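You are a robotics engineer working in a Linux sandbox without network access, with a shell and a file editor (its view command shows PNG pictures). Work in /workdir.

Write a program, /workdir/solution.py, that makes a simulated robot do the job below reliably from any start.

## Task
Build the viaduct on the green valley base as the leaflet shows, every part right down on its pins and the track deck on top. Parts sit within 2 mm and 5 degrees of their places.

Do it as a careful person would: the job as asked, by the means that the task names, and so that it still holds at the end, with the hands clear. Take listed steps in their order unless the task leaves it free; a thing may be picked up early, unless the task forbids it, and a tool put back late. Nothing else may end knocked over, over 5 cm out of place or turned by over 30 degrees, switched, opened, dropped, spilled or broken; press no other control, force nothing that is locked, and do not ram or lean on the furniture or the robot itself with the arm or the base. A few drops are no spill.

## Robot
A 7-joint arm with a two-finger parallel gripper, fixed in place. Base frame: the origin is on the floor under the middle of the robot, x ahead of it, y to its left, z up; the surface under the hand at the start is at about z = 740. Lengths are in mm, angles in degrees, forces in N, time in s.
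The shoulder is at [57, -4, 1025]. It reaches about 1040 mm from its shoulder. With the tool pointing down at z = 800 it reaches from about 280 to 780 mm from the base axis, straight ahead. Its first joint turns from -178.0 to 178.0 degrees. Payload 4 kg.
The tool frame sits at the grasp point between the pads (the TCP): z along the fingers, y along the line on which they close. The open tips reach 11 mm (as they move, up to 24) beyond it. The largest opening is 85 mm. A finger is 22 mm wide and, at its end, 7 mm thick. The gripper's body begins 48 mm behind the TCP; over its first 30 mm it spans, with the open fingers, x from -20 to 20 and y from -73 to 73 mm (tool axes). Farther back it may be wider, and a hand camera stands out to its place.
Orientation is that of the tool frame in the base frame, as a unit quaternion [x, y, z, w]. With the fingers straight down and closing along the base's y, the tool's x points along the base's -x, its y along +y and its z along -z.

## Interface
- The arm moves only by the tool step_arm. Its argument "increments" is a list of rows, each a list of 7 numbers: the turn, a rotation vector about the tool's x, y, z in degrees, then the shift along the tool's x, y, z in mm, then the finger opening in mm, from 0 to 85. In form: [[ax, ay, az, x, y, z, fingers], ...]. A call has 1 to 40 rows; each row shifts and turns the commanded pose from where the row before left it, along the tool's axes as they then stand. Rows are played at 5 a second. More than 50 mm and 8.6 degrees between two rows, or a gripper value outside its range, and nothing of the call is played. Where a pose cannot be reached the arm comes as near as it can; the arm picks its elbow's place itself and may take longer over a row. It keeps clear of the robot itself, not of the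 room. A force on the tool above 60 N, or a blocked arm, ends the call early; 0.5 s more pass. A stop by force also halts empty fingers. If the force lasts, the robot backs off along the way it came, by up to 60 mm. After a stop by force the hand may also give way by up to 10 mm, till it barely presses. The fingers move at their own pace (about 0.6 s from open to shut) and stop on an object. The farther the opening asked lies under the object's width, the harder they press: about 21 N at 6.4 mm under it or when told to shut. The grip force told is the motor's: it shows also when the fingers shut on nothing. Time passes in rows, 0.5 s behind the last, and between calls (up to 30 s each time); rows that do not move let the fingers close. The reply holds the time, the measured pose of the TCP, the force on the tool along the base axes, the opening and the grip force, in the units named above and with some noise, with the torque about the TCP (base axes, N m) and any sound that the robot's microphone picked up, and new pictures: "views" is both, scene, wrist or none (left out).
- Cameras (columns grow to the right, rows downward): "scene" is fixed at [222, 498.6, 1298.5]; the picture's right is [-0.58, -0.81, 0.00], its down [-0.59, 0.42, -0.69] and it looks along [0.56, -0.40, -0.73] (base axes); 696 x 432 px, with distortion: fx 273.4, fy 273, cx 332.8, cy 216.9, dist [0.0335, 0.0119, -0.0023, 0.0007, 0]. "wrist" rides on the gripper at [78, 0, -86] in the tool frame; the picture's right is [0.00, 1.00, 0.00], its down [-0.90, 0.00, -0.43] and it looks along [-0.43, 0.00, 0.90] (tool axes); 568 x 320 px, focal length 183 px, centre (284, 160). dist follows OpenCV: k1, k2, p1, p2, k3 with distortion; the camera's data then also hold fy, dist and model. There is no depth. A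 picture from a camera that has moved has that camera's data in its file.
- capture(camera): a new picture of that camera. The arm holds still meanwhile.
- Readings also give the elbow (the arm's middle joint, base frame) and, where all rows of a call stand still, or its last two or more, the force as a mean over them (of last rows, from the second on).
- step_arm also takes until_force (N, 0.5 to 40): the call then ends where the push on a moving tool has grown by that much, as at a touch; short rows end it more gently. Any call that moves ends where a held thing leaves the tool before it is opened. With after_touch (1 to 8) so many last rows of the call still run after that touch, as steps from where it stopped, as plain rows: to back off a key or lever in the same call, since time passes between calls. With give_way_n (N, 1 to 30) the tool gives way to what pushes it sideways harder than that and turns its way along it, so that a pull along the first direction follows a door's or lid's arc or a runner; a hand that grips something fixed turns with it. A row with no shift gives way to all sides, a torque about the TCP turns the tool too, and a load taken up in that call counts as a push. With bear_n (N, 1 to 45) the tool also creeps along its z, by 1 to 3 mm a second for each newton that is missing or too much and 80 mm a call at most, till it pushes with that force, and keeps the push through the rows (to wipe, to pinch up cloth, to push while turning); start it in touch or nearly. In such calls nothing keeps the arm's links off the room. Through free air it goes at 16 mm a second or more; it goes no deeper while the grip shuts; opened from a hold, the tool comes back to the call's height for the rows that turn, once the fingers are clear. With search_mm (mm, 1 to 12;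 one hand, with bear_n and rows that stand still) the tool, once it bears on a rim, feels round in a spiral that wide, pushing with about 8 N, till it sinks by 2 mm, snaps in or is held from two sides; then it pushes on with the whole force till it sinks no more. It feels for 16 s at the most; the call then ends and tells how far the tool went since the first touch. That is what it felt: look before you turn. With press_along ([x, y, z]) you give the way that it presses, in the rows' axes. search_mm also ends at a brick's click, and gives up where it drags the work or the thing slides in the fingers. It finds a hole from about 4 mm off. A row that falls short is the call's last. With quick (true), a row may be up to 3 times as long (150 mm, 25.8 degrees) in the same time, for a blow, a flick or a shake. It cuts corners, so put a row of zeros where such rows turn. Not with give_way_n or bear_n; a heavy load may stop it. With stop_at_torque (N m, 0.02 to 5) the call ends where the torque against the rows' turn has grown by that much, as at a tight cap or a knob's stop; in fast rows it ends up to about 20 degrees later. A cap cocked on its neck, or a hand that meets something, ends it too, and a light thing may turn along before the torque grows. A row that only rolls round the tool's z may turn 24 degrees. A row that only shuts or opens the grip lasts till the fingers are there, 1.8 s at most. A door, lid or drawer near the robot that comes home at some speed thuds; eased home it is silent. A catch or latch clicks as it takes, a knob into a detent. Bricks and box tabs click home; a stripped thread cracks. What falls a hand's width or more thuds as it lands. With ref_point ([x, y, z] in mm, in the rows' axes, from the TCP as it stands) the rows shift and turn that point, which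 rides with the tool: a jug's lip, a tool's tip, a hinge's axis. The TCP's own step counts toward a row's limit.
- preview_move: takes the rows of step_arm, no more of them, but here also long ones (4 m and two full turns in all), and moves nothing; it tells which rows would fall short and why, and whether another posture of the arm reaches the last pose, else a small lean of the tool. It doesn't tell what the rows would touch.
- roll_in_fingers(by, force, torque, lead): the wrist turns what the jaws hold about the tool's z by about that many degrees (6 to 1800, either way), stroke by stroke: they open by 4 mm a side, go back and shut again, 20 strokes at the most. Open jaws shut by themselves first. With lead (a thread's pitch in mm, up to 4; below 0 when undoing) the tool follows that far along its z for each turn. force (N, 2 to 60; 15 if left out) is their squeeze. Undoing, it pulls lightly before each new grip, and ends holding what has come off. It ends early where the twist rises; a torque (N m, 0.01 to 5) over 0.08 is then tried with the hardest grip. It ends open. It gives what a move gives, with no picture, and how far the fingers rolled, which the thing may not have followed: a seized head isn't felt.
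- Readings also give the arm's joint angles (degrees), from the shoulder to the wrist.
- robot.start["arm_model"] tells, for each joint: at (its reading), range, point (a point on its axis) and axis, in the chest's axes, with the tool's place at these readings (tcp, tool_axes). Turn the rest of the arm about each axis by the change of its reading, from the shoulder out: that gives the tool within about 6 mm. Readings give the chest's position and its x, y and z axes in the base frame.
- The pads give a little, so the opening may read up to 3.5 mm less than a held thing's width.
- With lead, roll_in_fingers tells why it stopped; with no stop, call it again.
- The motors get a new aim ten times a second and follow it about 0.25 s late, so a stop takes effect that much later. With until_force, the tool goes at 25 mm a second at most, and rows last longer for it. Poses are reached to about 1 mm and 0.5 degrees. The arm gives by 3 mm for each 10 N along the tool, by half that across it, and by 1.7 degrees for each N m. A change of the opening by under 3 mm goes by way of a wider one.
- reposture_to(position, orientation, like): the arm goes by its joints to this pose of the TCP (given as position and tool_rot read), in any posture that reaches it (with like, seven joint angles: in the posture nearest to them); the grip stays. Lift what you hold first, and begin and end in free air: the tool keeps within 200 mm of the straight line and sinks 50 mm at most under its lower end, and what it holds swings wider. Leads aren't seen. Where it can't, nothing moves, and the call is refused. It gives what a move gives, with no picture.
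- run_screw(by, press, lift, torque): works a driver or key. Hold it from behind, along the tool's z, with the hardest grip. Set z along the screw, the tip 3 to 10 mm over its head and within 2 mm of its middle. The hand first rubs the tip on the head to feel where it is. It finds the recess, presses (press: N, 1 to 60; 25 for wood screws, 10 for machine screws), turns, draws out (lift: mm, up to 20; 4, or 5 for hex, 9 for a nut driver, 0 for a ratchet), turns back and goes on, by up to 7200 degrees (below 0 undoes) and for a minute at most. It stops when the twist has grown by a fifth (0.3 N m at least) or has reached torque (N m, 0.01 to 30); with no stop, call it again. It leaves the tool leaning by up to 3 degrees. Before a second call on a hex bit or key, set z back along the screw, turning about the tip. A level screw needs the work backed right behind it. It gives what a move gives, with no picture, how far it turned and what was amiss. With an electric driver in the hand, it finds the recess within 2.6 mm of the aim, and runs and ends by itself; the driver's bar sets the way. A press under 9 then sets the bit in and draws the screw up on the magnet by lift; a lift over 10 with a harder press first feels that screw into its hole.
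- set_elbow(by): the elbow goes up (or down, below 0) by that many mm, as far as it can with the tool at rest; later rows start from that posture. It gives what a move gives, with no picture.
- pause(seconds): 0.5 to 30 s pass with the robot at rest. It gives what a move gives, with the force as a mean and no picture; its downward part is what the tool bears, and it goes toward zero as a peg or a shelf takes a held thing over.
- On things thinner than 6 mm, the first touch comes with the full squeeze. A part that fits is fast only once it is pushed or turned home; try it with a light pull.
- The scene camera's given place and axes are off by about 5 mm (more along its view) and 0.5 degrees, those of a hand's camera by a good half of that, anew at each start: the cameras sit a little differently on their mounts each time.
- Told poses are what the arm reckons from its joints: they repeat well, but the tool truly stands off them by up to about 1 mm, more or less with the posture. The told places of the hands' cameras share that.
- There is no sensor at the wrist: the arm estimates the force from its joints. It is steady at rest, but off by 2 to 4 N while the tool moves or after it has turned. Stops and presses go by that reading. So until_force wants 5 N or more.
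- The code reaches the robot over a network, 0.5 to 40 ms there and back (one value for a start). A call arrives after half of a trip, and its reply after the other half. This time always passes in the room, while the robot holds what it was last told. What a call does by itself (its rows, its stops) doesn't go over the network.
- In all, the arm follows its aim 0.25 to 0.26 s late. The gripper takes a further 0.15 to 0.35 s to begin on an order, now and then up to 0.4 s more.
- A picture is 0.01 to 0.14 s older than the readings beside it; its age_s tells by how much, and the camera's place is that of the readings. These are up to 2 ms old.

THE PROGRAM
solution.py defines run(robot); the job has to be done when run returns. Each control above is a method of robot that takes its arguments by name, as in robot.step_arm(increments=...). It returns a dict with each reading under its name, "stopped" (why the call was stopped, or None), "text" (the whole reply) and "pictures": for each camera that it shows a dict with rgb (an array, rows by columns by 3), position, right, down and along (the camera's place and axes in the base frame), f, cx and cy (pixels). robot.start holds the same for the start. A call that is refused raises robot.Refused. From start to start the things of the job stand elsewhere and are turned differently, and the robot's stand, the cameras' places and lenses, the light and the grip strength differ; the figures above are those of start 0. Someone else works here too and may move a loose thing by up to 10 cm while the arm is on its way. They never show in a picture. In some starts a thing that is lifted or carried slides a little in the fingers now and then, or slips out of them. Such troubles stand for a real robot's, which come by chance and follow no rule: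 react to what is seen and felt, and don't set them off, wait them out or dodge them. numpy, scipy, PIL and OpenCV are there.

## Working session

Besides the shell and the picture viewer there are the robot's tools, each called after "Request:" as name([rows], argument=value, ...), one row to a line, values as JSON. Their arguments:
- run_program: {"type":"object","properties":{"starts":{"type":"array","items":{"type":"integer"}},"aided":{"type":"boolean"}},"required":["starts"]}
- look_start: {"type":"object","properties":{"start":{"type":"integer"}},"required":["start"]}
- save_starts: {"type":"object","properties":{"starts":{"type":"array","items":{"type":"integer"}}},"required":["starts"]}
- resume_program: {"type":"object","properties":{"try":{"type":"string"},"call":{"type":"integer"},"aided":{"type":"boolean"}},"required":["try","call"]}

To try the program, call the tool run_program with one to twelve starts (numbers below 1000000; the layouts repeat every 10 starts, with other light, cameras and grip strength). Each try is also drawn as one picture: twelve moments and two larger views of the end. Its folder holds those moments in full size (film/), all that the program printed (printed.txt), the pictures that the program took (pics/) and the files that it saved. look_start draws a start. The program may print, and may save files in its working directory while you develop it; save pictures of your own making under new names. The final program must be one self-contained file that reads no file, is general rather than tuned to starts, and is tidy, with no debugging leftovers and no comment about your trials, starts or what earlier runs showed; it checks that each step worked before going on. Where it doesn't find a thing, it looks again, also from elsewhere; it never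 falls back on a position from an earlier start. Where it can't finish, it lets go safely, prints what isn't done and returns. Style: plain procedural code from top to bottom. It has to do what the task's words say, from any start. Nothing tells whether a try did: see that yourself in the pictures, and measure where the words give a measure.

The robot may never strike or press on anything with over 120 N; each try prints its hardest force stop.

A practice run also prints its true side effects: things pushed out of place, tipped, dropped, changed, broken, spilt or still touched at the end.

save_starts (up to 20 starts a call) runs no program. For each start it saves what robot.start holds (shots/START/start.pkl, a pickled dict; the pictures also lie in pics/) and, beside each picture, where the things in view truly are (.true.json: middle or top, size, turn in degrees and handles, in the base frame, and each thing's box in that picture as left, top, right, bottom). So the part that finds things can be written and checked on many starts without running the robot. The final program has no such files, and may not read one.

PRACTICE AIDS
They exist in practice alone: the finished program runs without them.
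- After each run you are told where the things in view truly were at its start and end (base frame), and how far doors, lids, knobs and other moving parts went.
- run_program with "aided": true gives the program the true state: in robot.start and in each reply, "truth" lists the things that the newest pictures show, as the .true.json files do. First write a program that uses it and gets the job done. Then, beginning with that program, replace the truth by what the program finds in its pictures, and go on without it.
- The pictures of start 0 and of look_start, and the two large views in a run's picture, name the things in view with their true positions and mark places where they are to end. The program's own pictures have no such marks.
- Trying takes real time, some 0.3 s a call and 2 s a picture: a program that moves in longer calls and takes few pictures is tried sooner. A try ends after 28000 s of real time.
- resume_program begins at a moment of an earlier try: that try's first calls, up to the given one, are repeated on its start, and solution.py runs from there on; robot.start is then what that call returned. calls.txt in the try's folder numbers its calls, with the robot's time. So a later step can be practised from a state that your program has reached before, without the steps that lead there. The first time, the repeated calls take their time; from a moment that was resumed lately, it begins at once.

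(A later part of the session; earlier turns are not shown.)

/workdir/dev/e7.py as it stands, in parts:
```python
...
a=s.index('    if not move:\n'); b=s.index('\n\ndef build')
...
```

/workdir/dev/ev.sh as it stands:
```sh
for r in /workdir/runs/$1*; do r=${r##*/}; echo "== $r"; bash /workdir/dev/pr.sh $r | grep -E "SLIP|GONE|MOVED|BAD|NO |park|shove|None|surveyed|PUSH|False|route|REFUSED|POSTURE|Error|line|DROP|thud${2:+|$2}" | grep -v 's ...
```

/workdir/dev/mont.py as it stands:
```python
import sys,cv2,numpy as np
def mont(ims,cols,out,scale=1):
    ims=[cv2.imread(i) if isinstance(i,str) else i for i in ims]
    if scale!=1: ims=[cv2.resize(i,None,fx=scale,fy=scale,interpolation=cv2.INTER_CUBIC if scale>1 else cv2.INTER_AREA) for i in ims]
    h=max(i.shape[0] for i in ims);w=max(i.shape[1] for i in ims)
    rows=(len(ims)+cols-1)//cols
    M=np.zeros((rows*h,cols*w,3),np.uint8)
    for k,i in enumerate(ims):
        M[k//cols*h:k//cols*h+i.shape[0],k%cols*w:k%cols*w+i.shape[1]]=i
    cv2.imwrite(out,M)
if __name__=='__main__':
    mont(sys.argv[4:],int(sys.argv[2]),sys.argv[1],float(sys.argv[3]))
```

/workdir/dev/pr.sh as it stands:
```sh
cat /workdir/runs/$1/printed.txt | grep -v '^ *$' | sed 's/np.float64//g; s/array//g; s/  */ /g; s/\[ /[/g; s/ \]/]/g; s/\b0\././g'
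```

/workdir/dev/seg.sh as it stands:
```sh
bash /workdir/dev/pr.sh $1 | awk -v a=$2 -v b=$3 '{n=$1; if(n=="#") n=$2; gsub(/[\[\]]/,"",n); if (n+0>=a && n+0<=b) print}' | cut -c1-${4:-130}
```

Request:
run_program(starts=[110,111,112,114,115,117,118,120,123,126])

```text
start 110: the program ran to its end; ended at 950 s after 467 calls; force stops 0; side effects: none; picture: runs/035_start110/film.png
truly, at the start (base frame, mm): stone abutment middle [608.0, -348.0, 771.0], turned 78.0 degrees; stone abutment middle [449.0, 127.0, 771.0], turned 11.0 degrees; pier footing middle [418.0, -9.0, 751.0], turned -155.0 degrees; short stone pier middle [540.0, -314.0, 763.0], turned -162.0 degrees; pier cap middle [437.0, 64.0, 748.0], turned -19.0 degrees; pier footing middle [491.0, 247.0, 751.0], turned 87.0 degrees; tall stone pier middle [664.0, -215.0, 775.0], turned 65.0 degrees; pier cap middle [642.0, -42.0, 748.0], turned -87.0 degrees; pier footing middle [691.0, 41.0, 751.0], turned 82.0 degrees; medium stone pier middle [688.0, -118.0, 769.0], turned -159.0 degrees; pier cap middle [591.0, -93.0, 748.0], turned 100.0 degrees; girder span middle [713.0, 231.0, 748.0], turned 14.0 degrees; girder span middle [589.0, 90.0, 748.0], turned -96.0 degrees; girder span middle [438.0, -190.0, 748.0], turned 24.0 degrees; girder span middle [421.0, -110.0, 748.0], turned -158.0 degrees; track deck middle [535.0, -56.0, 748.0], turned -91.0 degrees
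truly, at the end (base frame, mm): stone abutment middle [770.0, -248.0, 831.0], turned -90.0 degrees; stone abutment middle [770.0, 132.0, 831.0], turned 89.0 degrees; pier footing middle [770.0, -57.0, 763.0], turned 90.0 degrees; short stone pier middle [770.0, 33.0, 813.0], turned 89.0 degrees; pier cap middle [770.0, -148.0, 836.0], turned 89.0 degrees; pier footing middle [770.0, 32.0, 787.0], turned 90.0 degrees; tall stone pier middle [770.0, -57.0, 801.0], turned 90.0 degrees; pier cap middle [769.0, -57.0, 836.0], turned -90.0 degrees; pier footing middle [770.0, -148.0, 775.0], turned 90.0 degrees; medium stone pier middle [770.0, -148.0, 807.0], turned 90.0 degrees; pier cap middle [770.0, 33.0, 836.0], turned -91.0 degrees; girder span middle [769.0, -102.0, 848.0], turned -90.0 degrees; girder span middle [769.0, -193.0, 848.0], turned -90.0 degrees; girder span middle [769.0, 78.0, 848.0], turned -90.0 degrees; girder span middle [769.0, -12.0, 848.0], turned 90.0 degrees; track deck middle [769.0, -58.0, 857.0], turned -90.0 degrees

start 111: the program ran to its end; ended at 951 s after 463 calls; force stops 0; side effects: none; picture: runs/035_start111/film.png
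truly, at the start (base frame, mm): stone abutment middle [606.0, -172.0, 771.0], turned -38.0 degrees; stone abutment middle [616.0, 162.0, 771.0], turned -178.0 degrees; pier footing middle [399.0, 251.0, 751.0], turned -94.0 degrees; short stone pier middle [703.0, -209.0, 763.0], turned 86.0 degrees; pier cap middle [623.0, -101.0, 748.0], turned 10.0 degrees; pier footing middle [458.0, 359.0, 751.0], turned -129.0 degrees; tall stone pier middle [567.0, -234.0, 775.0], turned -102.0 degrees; pier cap middle [541.0, 410.0, 748.0], turned -175.0 degrees; pier footing middle [587.0, 36.0, 751.0], turned -118.0 degrees; medium stone pier middle [540.0, -110.0, 769.0], turned 94.0 degrees; pier cap middle [558.0, 103.0, 748.0], turned -62.0 degrees; girder span middle [364.0, 149.0, 748.0], turned 120.0 degrees; girder span middle [644.0, 276.0, 748.0], turned -128.0 degrees; girder span middle [402.0, -63.0, 748.0], turned 66.0 degrees; girder span middle [378.0, -197.0, 748.0], turned 60.0 degrees; track deck middle [492.0, 43.0, 748.0], turned -90.0 degrees
truly, at the end (base frame, mm): stone abutment middle [720.0, -147.0, 831.0], turned -90.0 degrees; stone abutment middle [720.0, 233.0, 831.0], turned 90.0 degrees; pier footing middle [720.0, -47.0, 775.0], turned 90.0 degrees; short stone pier middle [720.0, 133.0, 813.0], turned 90.0 degrees; pier cap middle [720.0, 133.0, 836.0], turned 90.0 degrees; pier footing middle [720.0, 133.0, 787.0], turned -89.0 degrees; tall stone pier middle [720.0, 43.0, 801.0], turned -90.0 degrees; pier cap middle [720.0, -47.0, 836.0], turned 91.0 degrees; pier footing middle [720.0, 43.0, 763.0], turned -90.0 degrees; medium stone pier middle [720.0, -47.0, 807.0], turned 90.0 degrees; pier cap middle [720.0, 43.0, 836.0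], turned -90.0 degrees; girder span middle [720.0, -2.0, 848.0], turned -90.0 degrees; girder span middle [720.0, -92.0, 848.0], turned 90.0 degrees; girder span middle [720.0, 88.0, 848.0], turned -90.0 degrees; girder span middle [720.0, 178.0, 848.0], turned -90.0 degrees; track deck middle [720.0, 44.0, 857.0], turned 90.0 degrees

start 112: the program ran to its end; ended at 753 s after 383 calls; force stops 0; side effects: none; picture: runs/035_start112/film.png
truly, at the start (base frame, mm): stone abutment middle [569.0, -217.0, 771.0], turned -122.0 degrees; stone abutment middle [475.0, 232.0, 771.0], turned 69.0 degrees; pier footing middle [599.0, 337.0, 751.0], turned -135.0 degrees; short stone pier middle [352.0, -234.0, 763.0], turned -45.0 degrees; pier cap middle [792.0, 285.0, 748.0], turned -23.0 degrees; pier footing middle [408.0, -10.0, 751.0], turned 176.0 degrees; tall stone pier middle [374.0, -111.0, 775.0], turned 71.0 degrees; pier cap middle [540.0, 176.0, 748.0], turned 163.0 degrees; pier footing middle [600.0, 94.0, 751.0], turned -93.0 degrees; medium stone pier middle [597.0, -114.0, 769.0], turned 110.0 degrees; pier cap middle [446.0, -289.0, 748.0], turned 178.0 degrees; girder span middle [618.0, 208.0, 748.0], turned -56.0 degrees; girder span middle [602.0, -38.0, 748.0], turned 20.0 degrees; girder span middle [349.0, 103.0, 748.0], turned 39.0 degrees; girder span middle [551.0, -308.0, 748.0], turned 33.0 degrees; track deck middle [492.0, -7.0, 748.0], turned -90.0 degrees
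truly, at the end (base frame, mm): stone abutment middle [720.0, -197.0, 831.0], turned -90.0 degrees; stone abutment middle [720.0, 183.0, 831.0], turned 90.0 degrees; pier footing middle [720.0, -97.0, 775.0], turned -90.0 degrees; short stone pier middle [720.0, 83.0, 813.0], turned 90.0 degrees; pier cap middle [720.0, -7.0, 836.0], turned 90.0 degrees; pier footing middle [720.0, -7.0, 763.0], turned 90.0 degrees; tall stone pier middle [720.0, -7.0, 801.0], turned 90.0 degrees; pier cap middle [720.0, 83.0, 836.0], turned 89.0 degrees; pier footing middle [720.0, 83.0, 787.0], turned -90.0 degrees; medium stone pier middle [720.0, -97.0, 807.0], turned -90.0 degrees; pier cap middle [720.0, -97.0, 836.0], turned -91.0 degrees; girder span middle [720.0, 38.0, 848.0], turned -90.0 degrees; girder span middle [720.0, -52.0, 848.0], turned 90.0 degrees; girder span middle [720.0, 128.0, 848.0], turned 90.0 degrees; girder span middle [720.0, -142.0, 848.0], turned 90.0 degrees; track deck middle [721.0, -7.0, 857.0], turned 90.0 degrees

start 114: the program ran to its end; ended at 1350 s after 668 calls; force stops 0; side effects: none; picture: runs/035_start114/film.png
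truly, at the start (base frame, mm): stone abutment middle [390.0, -193.0, 771.0], turned 147.0 degrees; stone abutment middle [626.0, 319.0, 771.0], turned -164.0 degrees; pier footing middle [556.0, 245.0, 751.0], turned 125.0 degrees; short stone pier middle [418.0, -73.0, 763.0], turned 109.0 degrees; pier cap middle [437.0, 358.0, 748.0], turned -133.0 degrees; pier footing middle [604.0, -60.0, 751.0], turned 103.0 degrees; tall stone pier middle [324.0, -97.0, 775.0], turned -178.0 degrees; pier cap middle [711.0, 309.0, 748.0], turned 50.0 degrees; pier footing middle [591.0, 78.0, 751.0], turned -174.0 degrees; medium stone pier middle [650.0, 134.0, 769.0], turned -62.0 degrees; pier cap middle [374.0, 35.0, 748.0], turned 95.0 degrees; girder span middle [401.0, 232.0, 748.0], turned 51.0 degrees; girder span middle [647.0, 52.0, 748.0], turned -84.0 degrees; girder span middle [521.0, -214.0, 748.0], turned -16.0 degrees; girder span middle [563.0, -140.0, 748.0], turned -31.0 degrees; track deck middle [477.0, 103.0, 748.0], turned -90.0 degrees
truly, at the end (base frame, mm): stone abutment middle [720.0, -147.0, 831.0], turned -90.0 degrees; stone abutment middle [720.0, 233.0, 831.0], turned 90.0 degrees; pier footing middle [720.0, 133.0, 787.0], turned 90.0 degrees; short stone pier middle [720.0, 133.0, 813.0], turned 90.0 degrees; pier cap middle [720.0, 133.0, 836.0], turned -90.0 degrees; pier footing middle [720.0, 43.0, 763.0], turned 90.0 degrees; tall stone pier middle [720.0, 43.0, 801.0], turned -90.0 degrees; pier cap middle [720.0, -47.0, 836.0], turned 91.0 degrees; pier footing middle [720.0, -47.0, 775.0], turned -90.0 degrees; medium stone pier middle [720.0, -47.0, 807.0], turned 90.0 degrees; pier cap middle [720.0, 43.0, 836.0],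 turned -90.0 degrees; girder span middle [721.0, 178.0, 848.0], turned -90.0 degrees; girder span middle [720.0, -92.0, 848.0], turned 90.0 degrees; girder span middle [720.0, -2.0, 848.0], turned 90.0 degrees; girder span middle [721.0, 88.0, 848.0], turned 90.0 degrees; track deck middle [721.0, 42.0, 857.0], turned -90.0 degrees

start 115: the program ran to its end; ended at 985 s after 488 calls; force stops 0; side effects: none; picture: runs/035_start115/film.png
truly, at the start (base frame, mm): stone abutment middle [448.0, -155.0, 771.0], turned 5.0 degrees; stone abutment middle [629.0, 359.0, 771.0], turned -176.0 degrees; pier footing middle [780.0, 318.0, 751.0], turned 3.0 degrees; short stone pier middle [654.0, -243.0, 763.0], turned 141.0 degrees; pier cap middle [478.0, 43.0, 748.0], turned -75.0 degrees; pier footing middle [649.0, 75.0, 751.0], turned 79.0 degrees; tall stone pier middle [731.0, -205.0, 775.0], turned -37.0 degrees; pier cap middle [673.0, -99.0, 748.0], turned 24.0 degrees; pier footing middle [647.0, 243.0, 751.0], turned -18.0 degrees; medium stone pier middle [616.0, -143.0, 769.0], turned -95.0 degrees; pier cap middle [535.0, -183.0, 748.0], turned 31.0 degrees; girder span middle [675.0, 1.0, 748.0], turned -30.0 degrees; girder span middle [441.0, 293.0, 748.0], turned -175.0 degrees; girder span middle [395.0, 68.0, 748.0], turned -29.0 degrees; girder span middle [456.0, -62.0, 748.0], turned 154.0 degrees; track deck middle [557.0, 113.0, 748.0], turned -92.0 degrees
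truly, at the end (base frame, mm): stone abutment middle [770.0, -147.0, 831.0], turned -90.0 degrees; stone abutment middle [770.0, 233.0, 831.0], turned 90.0 degrees; pier footing middle [770.0, -47.0, 775.0], turned -90.0 degrees; short stone pier middle [770.0, 133.0, 813.0], turned 90.0 degrees; pier cap middle [770.0, -47.0, 836.0], turned 90.0 degrees; pier footing middle [770.0, 133.0, 787.0], turned 90.0 degrees; tall stone pier middle [770.0, 43.0, 801.0], turned 90.0 degrees; pier cap middle [770.0, 133.0, 836.0], turned 90.0 degrees; pier footing middle [770.0, 43.0, 763.0], turned -90.0 degrees; medium stone pier middle [770.0, -47.0, 807.0], turned -90.0 degrees; pier cap middle [770.0, 43.0, 836.0], turned 90.0 degrees; girder span middle [770.0, -2.0, 848.0], turned -90.0 degrees; girder span middle [770.0, 178.0, 848.0], turned 90.0 degrees; girder span middle [770.0, -92.0, 848.0], turned 90.0 degrees; girder span middle [770.0, 88.0, 848.0], turned 90.0 degrees; track deck middle [770.0, 43.0, 857.0], turned 90.0 degrees

start 117: the program ran to its end; ended at 1364 s after 645 calls; force stops 0; side effects: none; picture: runs/035_start117/film.png
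truly, at the start (base frame, mm): stone abutment middle [463.0, 14.0, 771.0], turned 24.0 degrees; stone abutment middle [791.0, 287.0, 771.0], turned 57.0 degrees; pier footing middle [441.0, 160.0, 751.0], turned -89.0 degrees; short stone pier middle [538.0, -290.0, 763.0], turned 148.0 degrees; pier cap middle [507.0, -117.0, 748.0], turned -8.0 degrees; pier footing middle [429.0, 226.0, 751.0], turned 101.0 degrees; tall stone pier middle [422.0, -115.0, 775.0], turned -84.0 degrees; pier cap middle [663.0, -4.0, 748.0], turned 4.0 degrees; pier footing middle [631.0, 286.0, 751.0], turned 118.0 degrees; medium stone pier middle [638.0, -202.0, 769.0], turned -69.0 degrees; pier cap middle [769.0, -254.0, 748.0], turned -39.0 degrees; girder span middle [662.0, 99.0, 748.0], turned -102.0 degrees; girder span middle [719.0, 228.0, 748.0], turned 5.0 degrees; girder span middle [412.0, -211.0, 748.0], turned 17.0 degrees; girder span middle [676.0, -82.0, 748.0], turned 156.0 degrees; track deck middle [563.0, -27.0, 748.0], turned -88.0 degrees
truly, at the end (base frame, mm): stone abutment middle [770.0, -197.0, 831.0], turned -90.0 degrees; stone abutment middle [770.0, 183.0, 831.0], turned 90.0 degrees; pier footing middle [770.0, -7.0, 763.0], turned 90.0 degrees; short stone pier middle [770.0, 83.0, 813.0], turned -90.0 degrees; pier cap middle [770.0, -97.0, 836.0], turned -91.0 degrees; pier footing middle [770.0, 83.0, 787.0], turned 90.0 degrees; tall stone pier middle [770.0, -7.0, 801.0], turned -90.0 degrees; pier cap middle [770.0, 83.0, 836.0], turned -90.0 degrees; pier footing middle [770.0, -97.0, 775.0], turned 90.0 degrees; medium stone pier middle [770.0, -97.0, 807.0], turned 89.0 degrees; pier cap middle [770.0, -7.0, 836.0], turned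 -89.0 degrees; girder span middle [770.0, 38.0, 848.0], turned -90.0 degrees; girder span middle [770.0, -142.0, 848.0], turned -90.0 degrees; girder span middle [770.0, 128.0, 848.0], turned -90.0 degrees; girder span middle [770.0, -52.0, 848.0], turned -90.0 degrees; track deck middle [770.0, -6.0, 857.0], turned 90.0 degrees

start 118: the program ran to its end; ended at 776 s after 380 calls; force stops 0; side effects: none; picture: runs/035_start118/film.png
truly, at the start (base frame, mm): stone abutment middle [450.0, -42.0, 771.0], turned 55.0 degrees; stone abutment middle [477.0, 203.0, 771.0], turned -41.0 degrees; pier footing middle [613.0, 119.0, 751.0], turned -8.0 degrees; short stone pier middle [622.0, 44.0, 763.0], turned -174.0 degrees; pier cap middle [693.0, -75.0, 748.0], turned -99.0 degrees; pier footing middle [818.0, 335.0, 751.0], turned -42.0 degrees; tall stone pier middle [591.0, -60.0, 775.0], turned -164.0 degrees; pier cap middle [723.0, -208.0, 748.0], turned -154.0 degrees; pier footing middle [477.0, 66.0, 751.0], turned -139.0 degrees; medium stone pier middle [687.0, 63.0, 769.0], turned -132.0 degrees; pier cap middle [381.0, 47.0, 748.0], turned -68.0 degrees; girder span middle [609.0, 266.0, 748.0], turned 160.0 degrees; girder span middle [548.0, 358.0, 748.0], turned 22.0 degrees; girder span middle [646.0, -196.0, 748.0], turned -110.0 degrees; girder span middle [438.0, -171.0, 748.0], turned -154.0 degrees; track deck middle [542.0, 43.0, 748.0], turned -90.0 degrees
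truly, at the end (base frame, mm): stone abutment middle [770.0, -147.0, 831.0], turned -90.0 degrees; stone abutment middle [770.0, 233.0, 831.0], turned 90.0 degrees; pier footing middle [770.0, 42.0, 763.0], turned -90.0 degrees; short stone pier middle [770.0, 133.0, 813.0], turned 90.0 degrees; pier cap middle [770.0, 42.0, 836.0], turned -90.0 degrees; pier footing middle [770.0, -48.0, 775.0], turned -90.0 degrees; tall stone pier middle [770.0, 42.0, 801.0], turned -90.0 degrees; pier cap middle [770.0, -47.0, 836.0], turned 90.0 degrees; pier footing middle [770.0, 133.0, 787.0], turned -90.0 degrees; medium stone pier middle [770.0, -48.0, 807.0], turned -90.0 degrees; pier cap middle [770.0, 133.0, 836.0], turned -90.0 degrees; girder span middle [770.0, 178.0, 848.0], turned 90.0 degrees; girder span middle [770.0, -92.0, 848.0], turned -90.0 degrees; girder span middle [770.0, 87.0, 848.0], turned 90.0 degrees; girder span middle [770.0, -3.0, 848.0], turned 90.0 degrees; track deck middle [770.0, 44.0, 857.0], turned 90.0 degrees

start 120: the program ran to its end; ended at 1075 s after 511 calls; force stops 0; side effects: none; picture: runs/035_start120/film.png
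truly, at the start (base frame, mm): stone abutment middle [608.0, -347.0, 771.0], turned 78.0 degrees; stone abutment middle [449.0, 127.0, 771.0], turned 11.0 degrees; pier footing middle [418.0, -9.0, 751.0], turned -155.0 degrees; short stone pier middle [540.0, -313.0, 763.0], turned -162.0 degrees; pier cap middle [437.0, 64.0, 748.0], turned -19.0 degrees; pier footing middle [491.0, 247.0, 751.0], turned 87.0 degrees; tall stone pier middle [664.0, -215.0, 775.0], turned 65.0 degrees; pier cap middle [642.0, -42.0, 748.0], turned -87.0 degrees; pier footing middle [691.0, 41.0, 751.0], turned 82.0 degrees; medium stone pier middle [688.0, -117.0, 769.0], turned -159.0 degrees; pier cap middle [591.0, -92.0, 748.0], turned 100.0 degrees; girder span middle [713.0, 231.0, 748.0], turned 14.0 degrees; girder span middle [588.0, 90.0, 748.0], turned -96.0 degrees; girder span middle [438.0, -189.0, 748.0], turned 24.0 degrees; girder span middle [421.0, -110.0, 748.0], turned -158.0 degrees; track deck middle [535.0, -56.0, 748.0], turned -91.0 degrees
truly, at the end (base frame, mm): stone abutment middle [770.0, -247.0, 831.0], turned -90.0 degrees; stone abutment middle [770.0, 133.0, 831.0], turned 90.0 degrees; pier footing middle [770.0, -57.0, 763.0], turned -90.0 degrees; short stone pier middle [770.0, 33.0, 813.0], turned 90.0 degrees; pier cap middle [771.0, -147.0, 836.0], turned 90.0 degrees; pier footing middle [770.0, 33.0, 787.0], turned 90.0 degrees; tall stone pier middle [770.0, -57.0, 801.0], turned 90.0 degrees; pier cap middle [770.0, 33.0, 836.0], turned -89.0 degrees; pier footing middle [770.0, -147.0, 775.0], turned 91.0 degrees; medium stone pier middle [771.0, -147.0, 807.0], turned 90.0 degrees; pier cap middle [770.0, -57.0, 836.0],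 turned -90.0 degrees; girder span middle [770.0, 78.0, 848.0], turned 90.0 degrees; girder span middle [771.0, -192.0, 848.0], turned -90.0 degrees; girder span middle [771.0, -102.0, 848.0], turned -90.0 degrees; girder span middle [770.0, -12.0, 848.0], turned -90.0 degrees; track deck middle [770.0, -57.0, 857.0], turned 90.0 degrees

start 123: the program ran to its end; ended at 1063 s after 542 calls; force stops 0; side effects: none; picture: runs/035_start123/film.png
truly, at the start (base frame, mm): stone abutment middle [506.0, -377.0, 771.0], turned -166.0 degrees; stone abutment middle [569.0, -174.0, 771.0], turned 79.0 degrees; pier footing middle [603.0, -385.0, 751.0], turned -34.0 degrees; short stone pier middle [243.0, -437.0, 763.0], turned -117.0 degrees; pier cap middle [702.0, -194.0, 748.0], turned -16.0 degrees; pier footing middle [732.0, -293.0, 751.0], turned 39.0 degrees; tall stone pier middle [362.0, -274.0, 775.0], turned -118.0 degrees; pier cap middle [346.0, -667.0, 748.0], turned -140.0 degrees; pier footing middle [654.0, -295.0, 751.0], turned 55.0 degrees; medium stone pier middle [294.0, -635.0, 769.0], turned -117.0 degrees; pier cap middle [222.0, -491.0, 748.0], turned 137.0 degrees; girder span middle [462.0, -178.0, 748.0], turned 65.0 degrees; girder span middle [584.0, -261.0, 748.0], turned 32.0 degrees; girder span middle [421.0, -463.0, 748.0], turned -9.0 degrees; girder span middle [288.0, -293.0, 748.0], turned 112.0 degrees; track deck middle [406.0, -355.0, 748.0], turned -134.0 degrees
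truly, at the end (base frame, mm): stone abutment middle [440.0, -649.0, 831.0], turned -135.0 degrees; stone abutment middle [709.0, -380.0, 831.0], turned 44.0 degrees; pier footing middle [511.0, -578.0, 775.0], turned 45.0 degrees; short stone pier middle [638.0, -450.0, 813.0], turned 46.0 degrees; pier footing middle [575.0, -514.0, 763.0], turned 45.0 degrees; tall stone pier middle [575.0, -514.0, 801.0], turned -135.0 degrees; pier footing middle [638.0, -450.0, 787.0], turned 45.0 degrees; medium stone pier middle [511.0, -578.0, 807.0], turned -136.0 degrees; pier cap middle [638.0, -450.0, 836.0], turned -134.0 degrees; girder span middle [543.0, -546.0, 848.0], turned -135.0 degrees; girder span middle [606.0, -482.0, 848.0], turned 45.0 degrees; girder span middle [670.0, -418.0, 848.0], turned -135.0 degrees; girder span middle [479.0, -610.0, 848.0], turned -135.0 degrees; track deck middle [574.0, -515.0, 857.0], turned -135.0 degrees; viaduct leaflet middle [649.0, -675.0, 873.0], turned -129.0 degrees; concrete buffer stop middle [702.0, -68.0, 754.0], turned -47.0 degrees

start 126: the program ran to its end; ended at 875 s after 413 calls; force stops 0; side effects: none; picture: runs/035_start126/film.png
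truly, at the start (base frame, mm): stone abutment middle [795.0, -266.0, 771.0], turned 22.0 degrees; stone abutment middle [361.0, 102.0, 771.0], turned 108.0 degrees; pier footing middle [513.0, 265.0, 751.0], turned 58.0 degrees; short stone pier middle [318.0, -243.0, 763.0], turned -23.0 degrees; pier cap middle [704.0, -307.0, 748.0], turned -179.0 degrees; pier footing middle [433.0, 48.0, 751.0], turned -129.0 degrees; tall stone pier middle [371.0, -128.0, 775.0], turned -11.0 degrees; pier cap middle [582.0, 201.0, 748.0], turned 166.0 degrees; pier footing middle [594.0, 62.0, 751.0], turned 152.0 degrees; medium stone pier middle [644.0, -170.0, 769.0], turned -174.0 degrees; pier cap middle [449.0, -68.0, 748.0], turned 145.0 degrees; girder span middle [689.0, 196.0, 748.0], turned 47.0 degrees; girder span middle [602.0, -40.0, 748.0], turned 25.0 degrees; girder span middle [572.0, -227.0, 748.0], turned 121.0 degrees; girder span middle [424.0, -305.0, 748.0], turned 118.0 degrees; track deck middle [505.0, -63.0, 748.0], turned -90.0 degrees
truly, at the end (base frame, mm): stone abutment middle [720.0, -247.0, 831.0], turned -90.0 degrees; stone abutment middle [720.0, 133.0, 831.0], turned 90.0 degrees; pier footing middle [720.0, -57.0, 763.0], turned -90.0 degrees; short stone pier middle [720.0, 33.0, 813.0], turned -90.0 degrees; pier cap middle [720.0, -147.0, 836.0], turned -90.0 degrees; pier footing middle [720.0, -147.0, 775.0], turned 90.0 degrees; tall stone pier middle [720.0, -57.0, 801.0], turned -90.0 degrees; pier cap middle [721.0, -57.0, 836.0], turned 90.0 degrees; pier footing middle [720.0, 33.0, 787.0], turned -90.0 degrees; medium stone pier middle [720.0, -147.0, 807.0], turned -90.0 degrees; pier cap middle [720.0, 33.0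, 836.0], turned 90.0 degrees; girder span middle [720.0, -192.0, 848.0], turned 90.0 degrees; girder span middle [721.0, -12.0, 848.0], turned 90.0 degrees; girder span middle [720.0, -102.0, 848.0], turned -90.0 degrees; girder span middle [721.0, 78.0, 848.0], turned -90.0 degrees; track deck middle [721.0, -58.0, 857.0], turned 90.0 degrees
```

```bash
cd /workdir; bash dev/ev.sh 035 2>&1 | grep -v -E ' route 0 \[|POSTURE|left the tool' | cut -c1-150 | head -100; grep -h '^real' runs/035*/printed.txt | tr '\n' ';'; cd dev; python3 - <<'E'
from off import *
f=sorted(glob.glob('../runs/035_start123/pics/*wrist.png'))
mont([cv2.imread(x) for x in f[-8:-4]],2,'../tmp/a.png',1)
E
```

```text
== 035_start110
[47] parked 3.6
[80] STEP abutment 190 park abutment [607. -347.] [. . 1.] .8
[95] parked -.03
[179] BAD GRIP
== 035_start111
[143] parked .0
[236] BAD GRIP
[275] MOVED deck [492.62 42.32 748.3] .52 .43
== 035_start112
== 035_start114
[60] SLIPPED [391.8 -193.8 899.7]
[82] STEP abutment 190 park abutment [334. -155.] [-1. . .] .9
[95] parked 1.23
[119] STEP abutment 190 park abutment [559. 1.] [-1. . .] 2.8
[132] SLIPPED [560.3 14.3 872.5]
# 134 REFUSED reposture_to it found no way there; nothing moved
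[157] STEP abutment 190 park abutment [557. -13.] [-1. . .] 2.8
[164] BAD GRIP
[190] STEP abutment 190 park abutment [525. -51.] [-1. . .] 3.2
# 201 REFUSED reposture_to it found no way there; nothing moved
[206] parked .42
[280] SLIPPED [591.7 77.2 852.3]
[356] parked 8.5
[554] STEP girder 135 park girder [647. 52.] [. . 1.] 6.2
[568] parked 1.96
== 035_start115
[74] BAD GRIP
[137] STEP footing 90 park footing [778. 317.] [. . 1.] 7.7
[152] parked .74
[217] parked 1.65
== 035_start117
[189] SLIPPED [508.1 -117. 852.7]
[228] STEP cap 0 shove cap [769. -253.] [. . 1.] 4.1
[283] STEP cap 90 park cap [508. -116.] [.  .3 -1.] 2.4
[299] parked -.05
[323] STEP cap 90 park cap [428. 213.] [. 1. .] 3.7
[339] parked .03
[411] parked 2.31
[492] parked 1.03
[525] BAD GRIP
== 035_start118
== 035_start120
[49] STEP abutment 190 park abutment [610. -346.] [. . 1.] .8
[64] parked .07
[78] MOVED cap [420.46 -9.45 746.2] .64 .46
[114] BAD GRIP
[288] STEP cap 90 shove cap [438. 65.] [. . 1.] 12.6
[319] STEP cap 90 park cap [451. 56.] [. . 1.] 2.9
[331] parked .65
== 035_start123
[65] parked 3.6
[149] STEP footing 90 park footing [603. -384.] [. . 1.] 3.0
[162] parked .47
[242] parked 3.5
[280] SLIPPED [286.6 -434. 900.8]
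# 394 REFUSED reposture_to it found no way there; nothing moved
== 035_start126
[220] STEP cap 90 park cap [704. -307.] [. . 1.] 6.8
[235] parked -.37
real 1372 cpu 126 pics 124;real 1529 cpu 249 pics 120;real 1176 cpu 95 pics 93;real 1721 cpu 186 pics 182;real 1407 cpu 145 pics 127;real 1730 cpu 180 pics 173;real 1187 cpu 96 pics 93;real 1515 cpu 203 pics 136;real 1462 cpu 142 pics 139;real 1255 cpu 111 pics 104;
```

View /workdir/tmp/a.png

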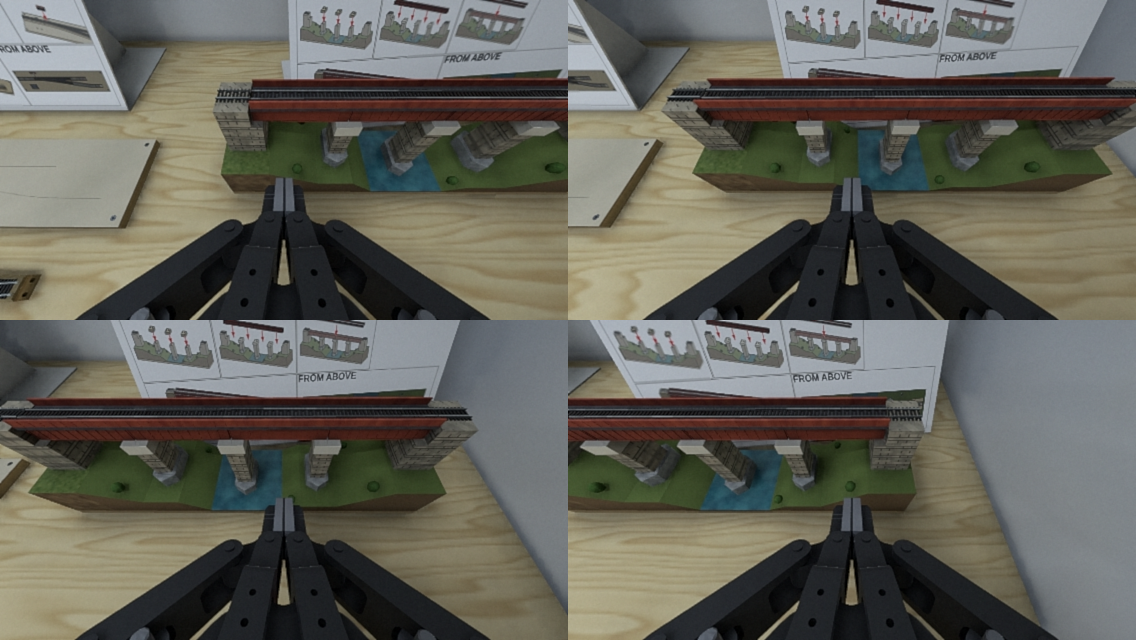

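```bash
cd /workdir; bash dev/seg.sh 035_start120 30 135 | grep -v True | cut -c1-160; for r in 110 111 114 115 117; do echo == $r; bash dev/pr.sh 035_start$r | grep -v -E 'True|route' | grep -B3 -A3 'BAD GRIP' | cut -c1-150; done; echo;  bash dev/pr.sh 035_start111 | grep -v -E 'True|route' | grep -B3 -A4 'MOVED' | cut -c1-150; for r in 110 114 115 117 123; do bash dev/pr.sh 035_start$r | grep -v route | grep -B1 parked | grep slide; done
```

```text
[32] stock ['footing'] 740.2 [76.56 -.76 -89.62] [771.73 -56.98 740.2 . . -89.99] .6
[32] STEP ('abutment', -190) fit ('abutment', ([450., 128.]), ([., ., 1.]), (.9))
[35] look [.66 -1.06 -.87] .79
[39] grip 37.9 38.0
[44] slide .0 .82 .52
[44] hand [-.25 -.16 .09] .79
[45] lowered [. .] .2 [.57 1.07 .2 -.42 -.04 .15] [-1.5, 1.5, 5.4]
[49] STEP ('abutment', 190) park ('abutment', ([610., -346.]), ([., ., 1.]), (.8))
[52] look [-1.75 1.38 -.9] .71
[56] grip 37.9 38.0
[64] parked .07
[78] MOVED cap [420.46 -9.45 746.2] .64 .46
[78] closer 5 [] [('abutment', ([452.73, 163.72, 769.7]), ([., ., 1.]), (.71))]
[88] CHECK 4
[89] STEP ('abutment', 190) fit ('abutment', ([453., 164.]), ([., ., 1.]), (1.1))
[93] look [.27 .25 .14] .8
[97] grip 40.0 40.0
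[102] slide .0 .79 .46
[102] hand [.11 -.15 .17] .84
[103] lowered [. .] .5 [.67 -.08 .5 -. -. .07] [-.3, .4, 6.1]
[107] STEP ('footing', -90) fit ('footing', ([492., 249.]), ([., ., 1.]), (2.4))
[110] look [.9 .95 -.19] .89
[114] grip .0 26.0
[114] BAD GRIP
[128] CHECK 4
== 110
[172] STEP ('footing', 90) fit ('footing', ([690., 41.]), ([., ., 1.]), (3.8))
[175] look [.4 -.03 -.16] .91
[179] grip .0 26.0
[179] BAD GRIP
[192] CHECK 4
[203] searched 0 [] [('footing', ([655.09, 94.52, 747.2]), ([., ., 1.]), (.83))]
[203] STEP ('footing', 90) fit ('footing', ([655., 95.]), ([., ., 1.]), (3.2))
== 111
[228] STEP ('cap', -90) fit ('cap', ([558., 102.]), ([., ., 1.]), (.5))
[232] look [. .07 -.6] .69
[236] grip .0 38.0
[236] BAD GRIP
[250] CHECK 4
[275] MOVED deck [492.62 42.32 748.3] .52 .43
[275] searched 0 [] [('deck', ([491.87, 42.1 , 748.3]), ([., ., 1.]), (.46))]
== 114
[160] look [. .44 -.] .76
# 163 step_arm 375.1 stopped in row 2: the held thing left the tool; the commanded pose is now the measured one {'stopped in row 2': 'the held thing l
[164] grip .0 38.0
[164] BAD GRIP
[177] CHECK 4
[190] searched 0 [] [('abutment', ([525.28, -50.52, 759.8]), ([-1., ., .]), (.72))]
[190] STEP ('abutment', 190) park ('abutment', ([525., -51.]), ([-1., ., .]), (3.2))
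== 115
[67] STEP ('footing', -90) fit ('footing', ([645., 243.]), ([., ., 1.]), (2.4))
[70] look [-.46 -.51 -.38] .83
[74] grip .0 26.0
[74] BAD GRIP
[88] CHECK 4
[100] searched 0 [] [('footing', ([686.93, 289.86, 747.2]), ([., ., 1.]), (.79))]
[100] STEP ('footing', -90) fit ('footing', ([647., 75.]), ([., ., 1.]), (2.4))
== 117
[516] STEP ('girder', 45) fit ('girder', ([428., 212.]), ([., ., 1.]), (.6))
[521] look [.82 .03 -.2] .77
[525] grip .0 23.2
[525] BAD GRIP
[538] CHECK 4
[549] searched 0 [] [('girder', ([486.58, 181.67, 748.2]), ([., ., 1.]), (.82))]
[549] STEP ('girder', 45) fit ('girder', ([487., 182.]), ([., ., 1.]), (.6))

[236] grip .0 38.0
[236] BAD GRIP
[250] CHECK 4
[275] MOVED deck [492.62 42.32 748.3] .52 .43
[275] searched 0 [] [('deck', ([491.87, 42.1 , 748.3]), ([., ., 1.]), (.46))]
[275] STEP ('cap', -90) fit ('cap', ([623., -101.]), ([., ., 1.]), (.6))
[278] look [-.51 .03 .56] .73
[282] grip 38.0 38.0
[44] slide 4.5 .54 .56
[352] slide 8.25 .7 .63
[406] slide 1.75 .67 .65
[488] slide 1.25 .53 .5
[62] slide 4.5 .55 .59
[238] slide 3.5 .67 .69
```

```bash
cd /workdir && ls && ls src dev && wc -l src/* && cat build.sh && ls -d runs/* 2>/dev/null | tail -5
```

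```text
__pycache__
build.sh
dev
pics
runs
shots
solution.py
src
start0
tmp
dev:
cal0.py
calls.py
col0.py
drops.py
ds.py
e1.py
e10.py
e11.py
e12.py
e13.py
e2.py
e3.py
e4.py
e5.py
e6.py
e7.py
e8.py
e9.py
ed.py
ev.sh
explib.py
fit0.py
fitb.py
geo.py
hand0.py
m0.py
mkx.py
mont.py
off.py
pics.py
pr.sh
seg.sh
sol.py
st.py
t1.py
t10.py
t11.py
t12.py
t13.py
t14.py
t15.py
t16.py
t17.py
t18.py
t19.py
t2.py
t20.py
t21.py
t22.py
t23.py
t24.py
t25.py
t26.py
t27.py
t28.py
t29.py
t3.py
t30.py
t31.py
t32.py
t33.py
t34.py
t35.py
t36.py
t37.py
t38.py
t39.py
t4.py
t40.py
t41.py
t42.py
t43.py
t44.py
t45.py
t46.py
t47.py
t48.py
t49.py
t5.py
t50.py
t51.py
t52.py
t53.py
t54.py
t55.py
t6.py
t7.py
t8.py
t9.py
wrap.py
x.py
x1.py
x2.py
xd.py
xd2.py
xd3.py

src:
s1_shapes.py
s2_arm.py
s3_move.py
s4_camera.py
s5_fit.py
s6_survey.py
s7_find.py
s8_plan.py
s9_run.py
   279 src/s1_shapes.py
    90 src/s2_arm.py
   258 src/s3_move.py
   228 src/s4_camera.py
   180 src/s5_fit.py
   132 src/s6_survey.py
   314 src/s7_find.py
   314 src/s8_plan.py
   532 src/s9_run.py
  2327 total
cd /workdir; cat src/s*.py > dev/sol.py
if [ "$1" = final ]; then grep -v '# DBG' dev/sol.py > solution.py; else cat dev/sol.py dev/wrap.py $1 > solution.py; fi
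python3 -m py_compile solution.py
runs/035_start117
runs/035_start118
runs/035_start120
runs/035_start123
runs/035_start126
```

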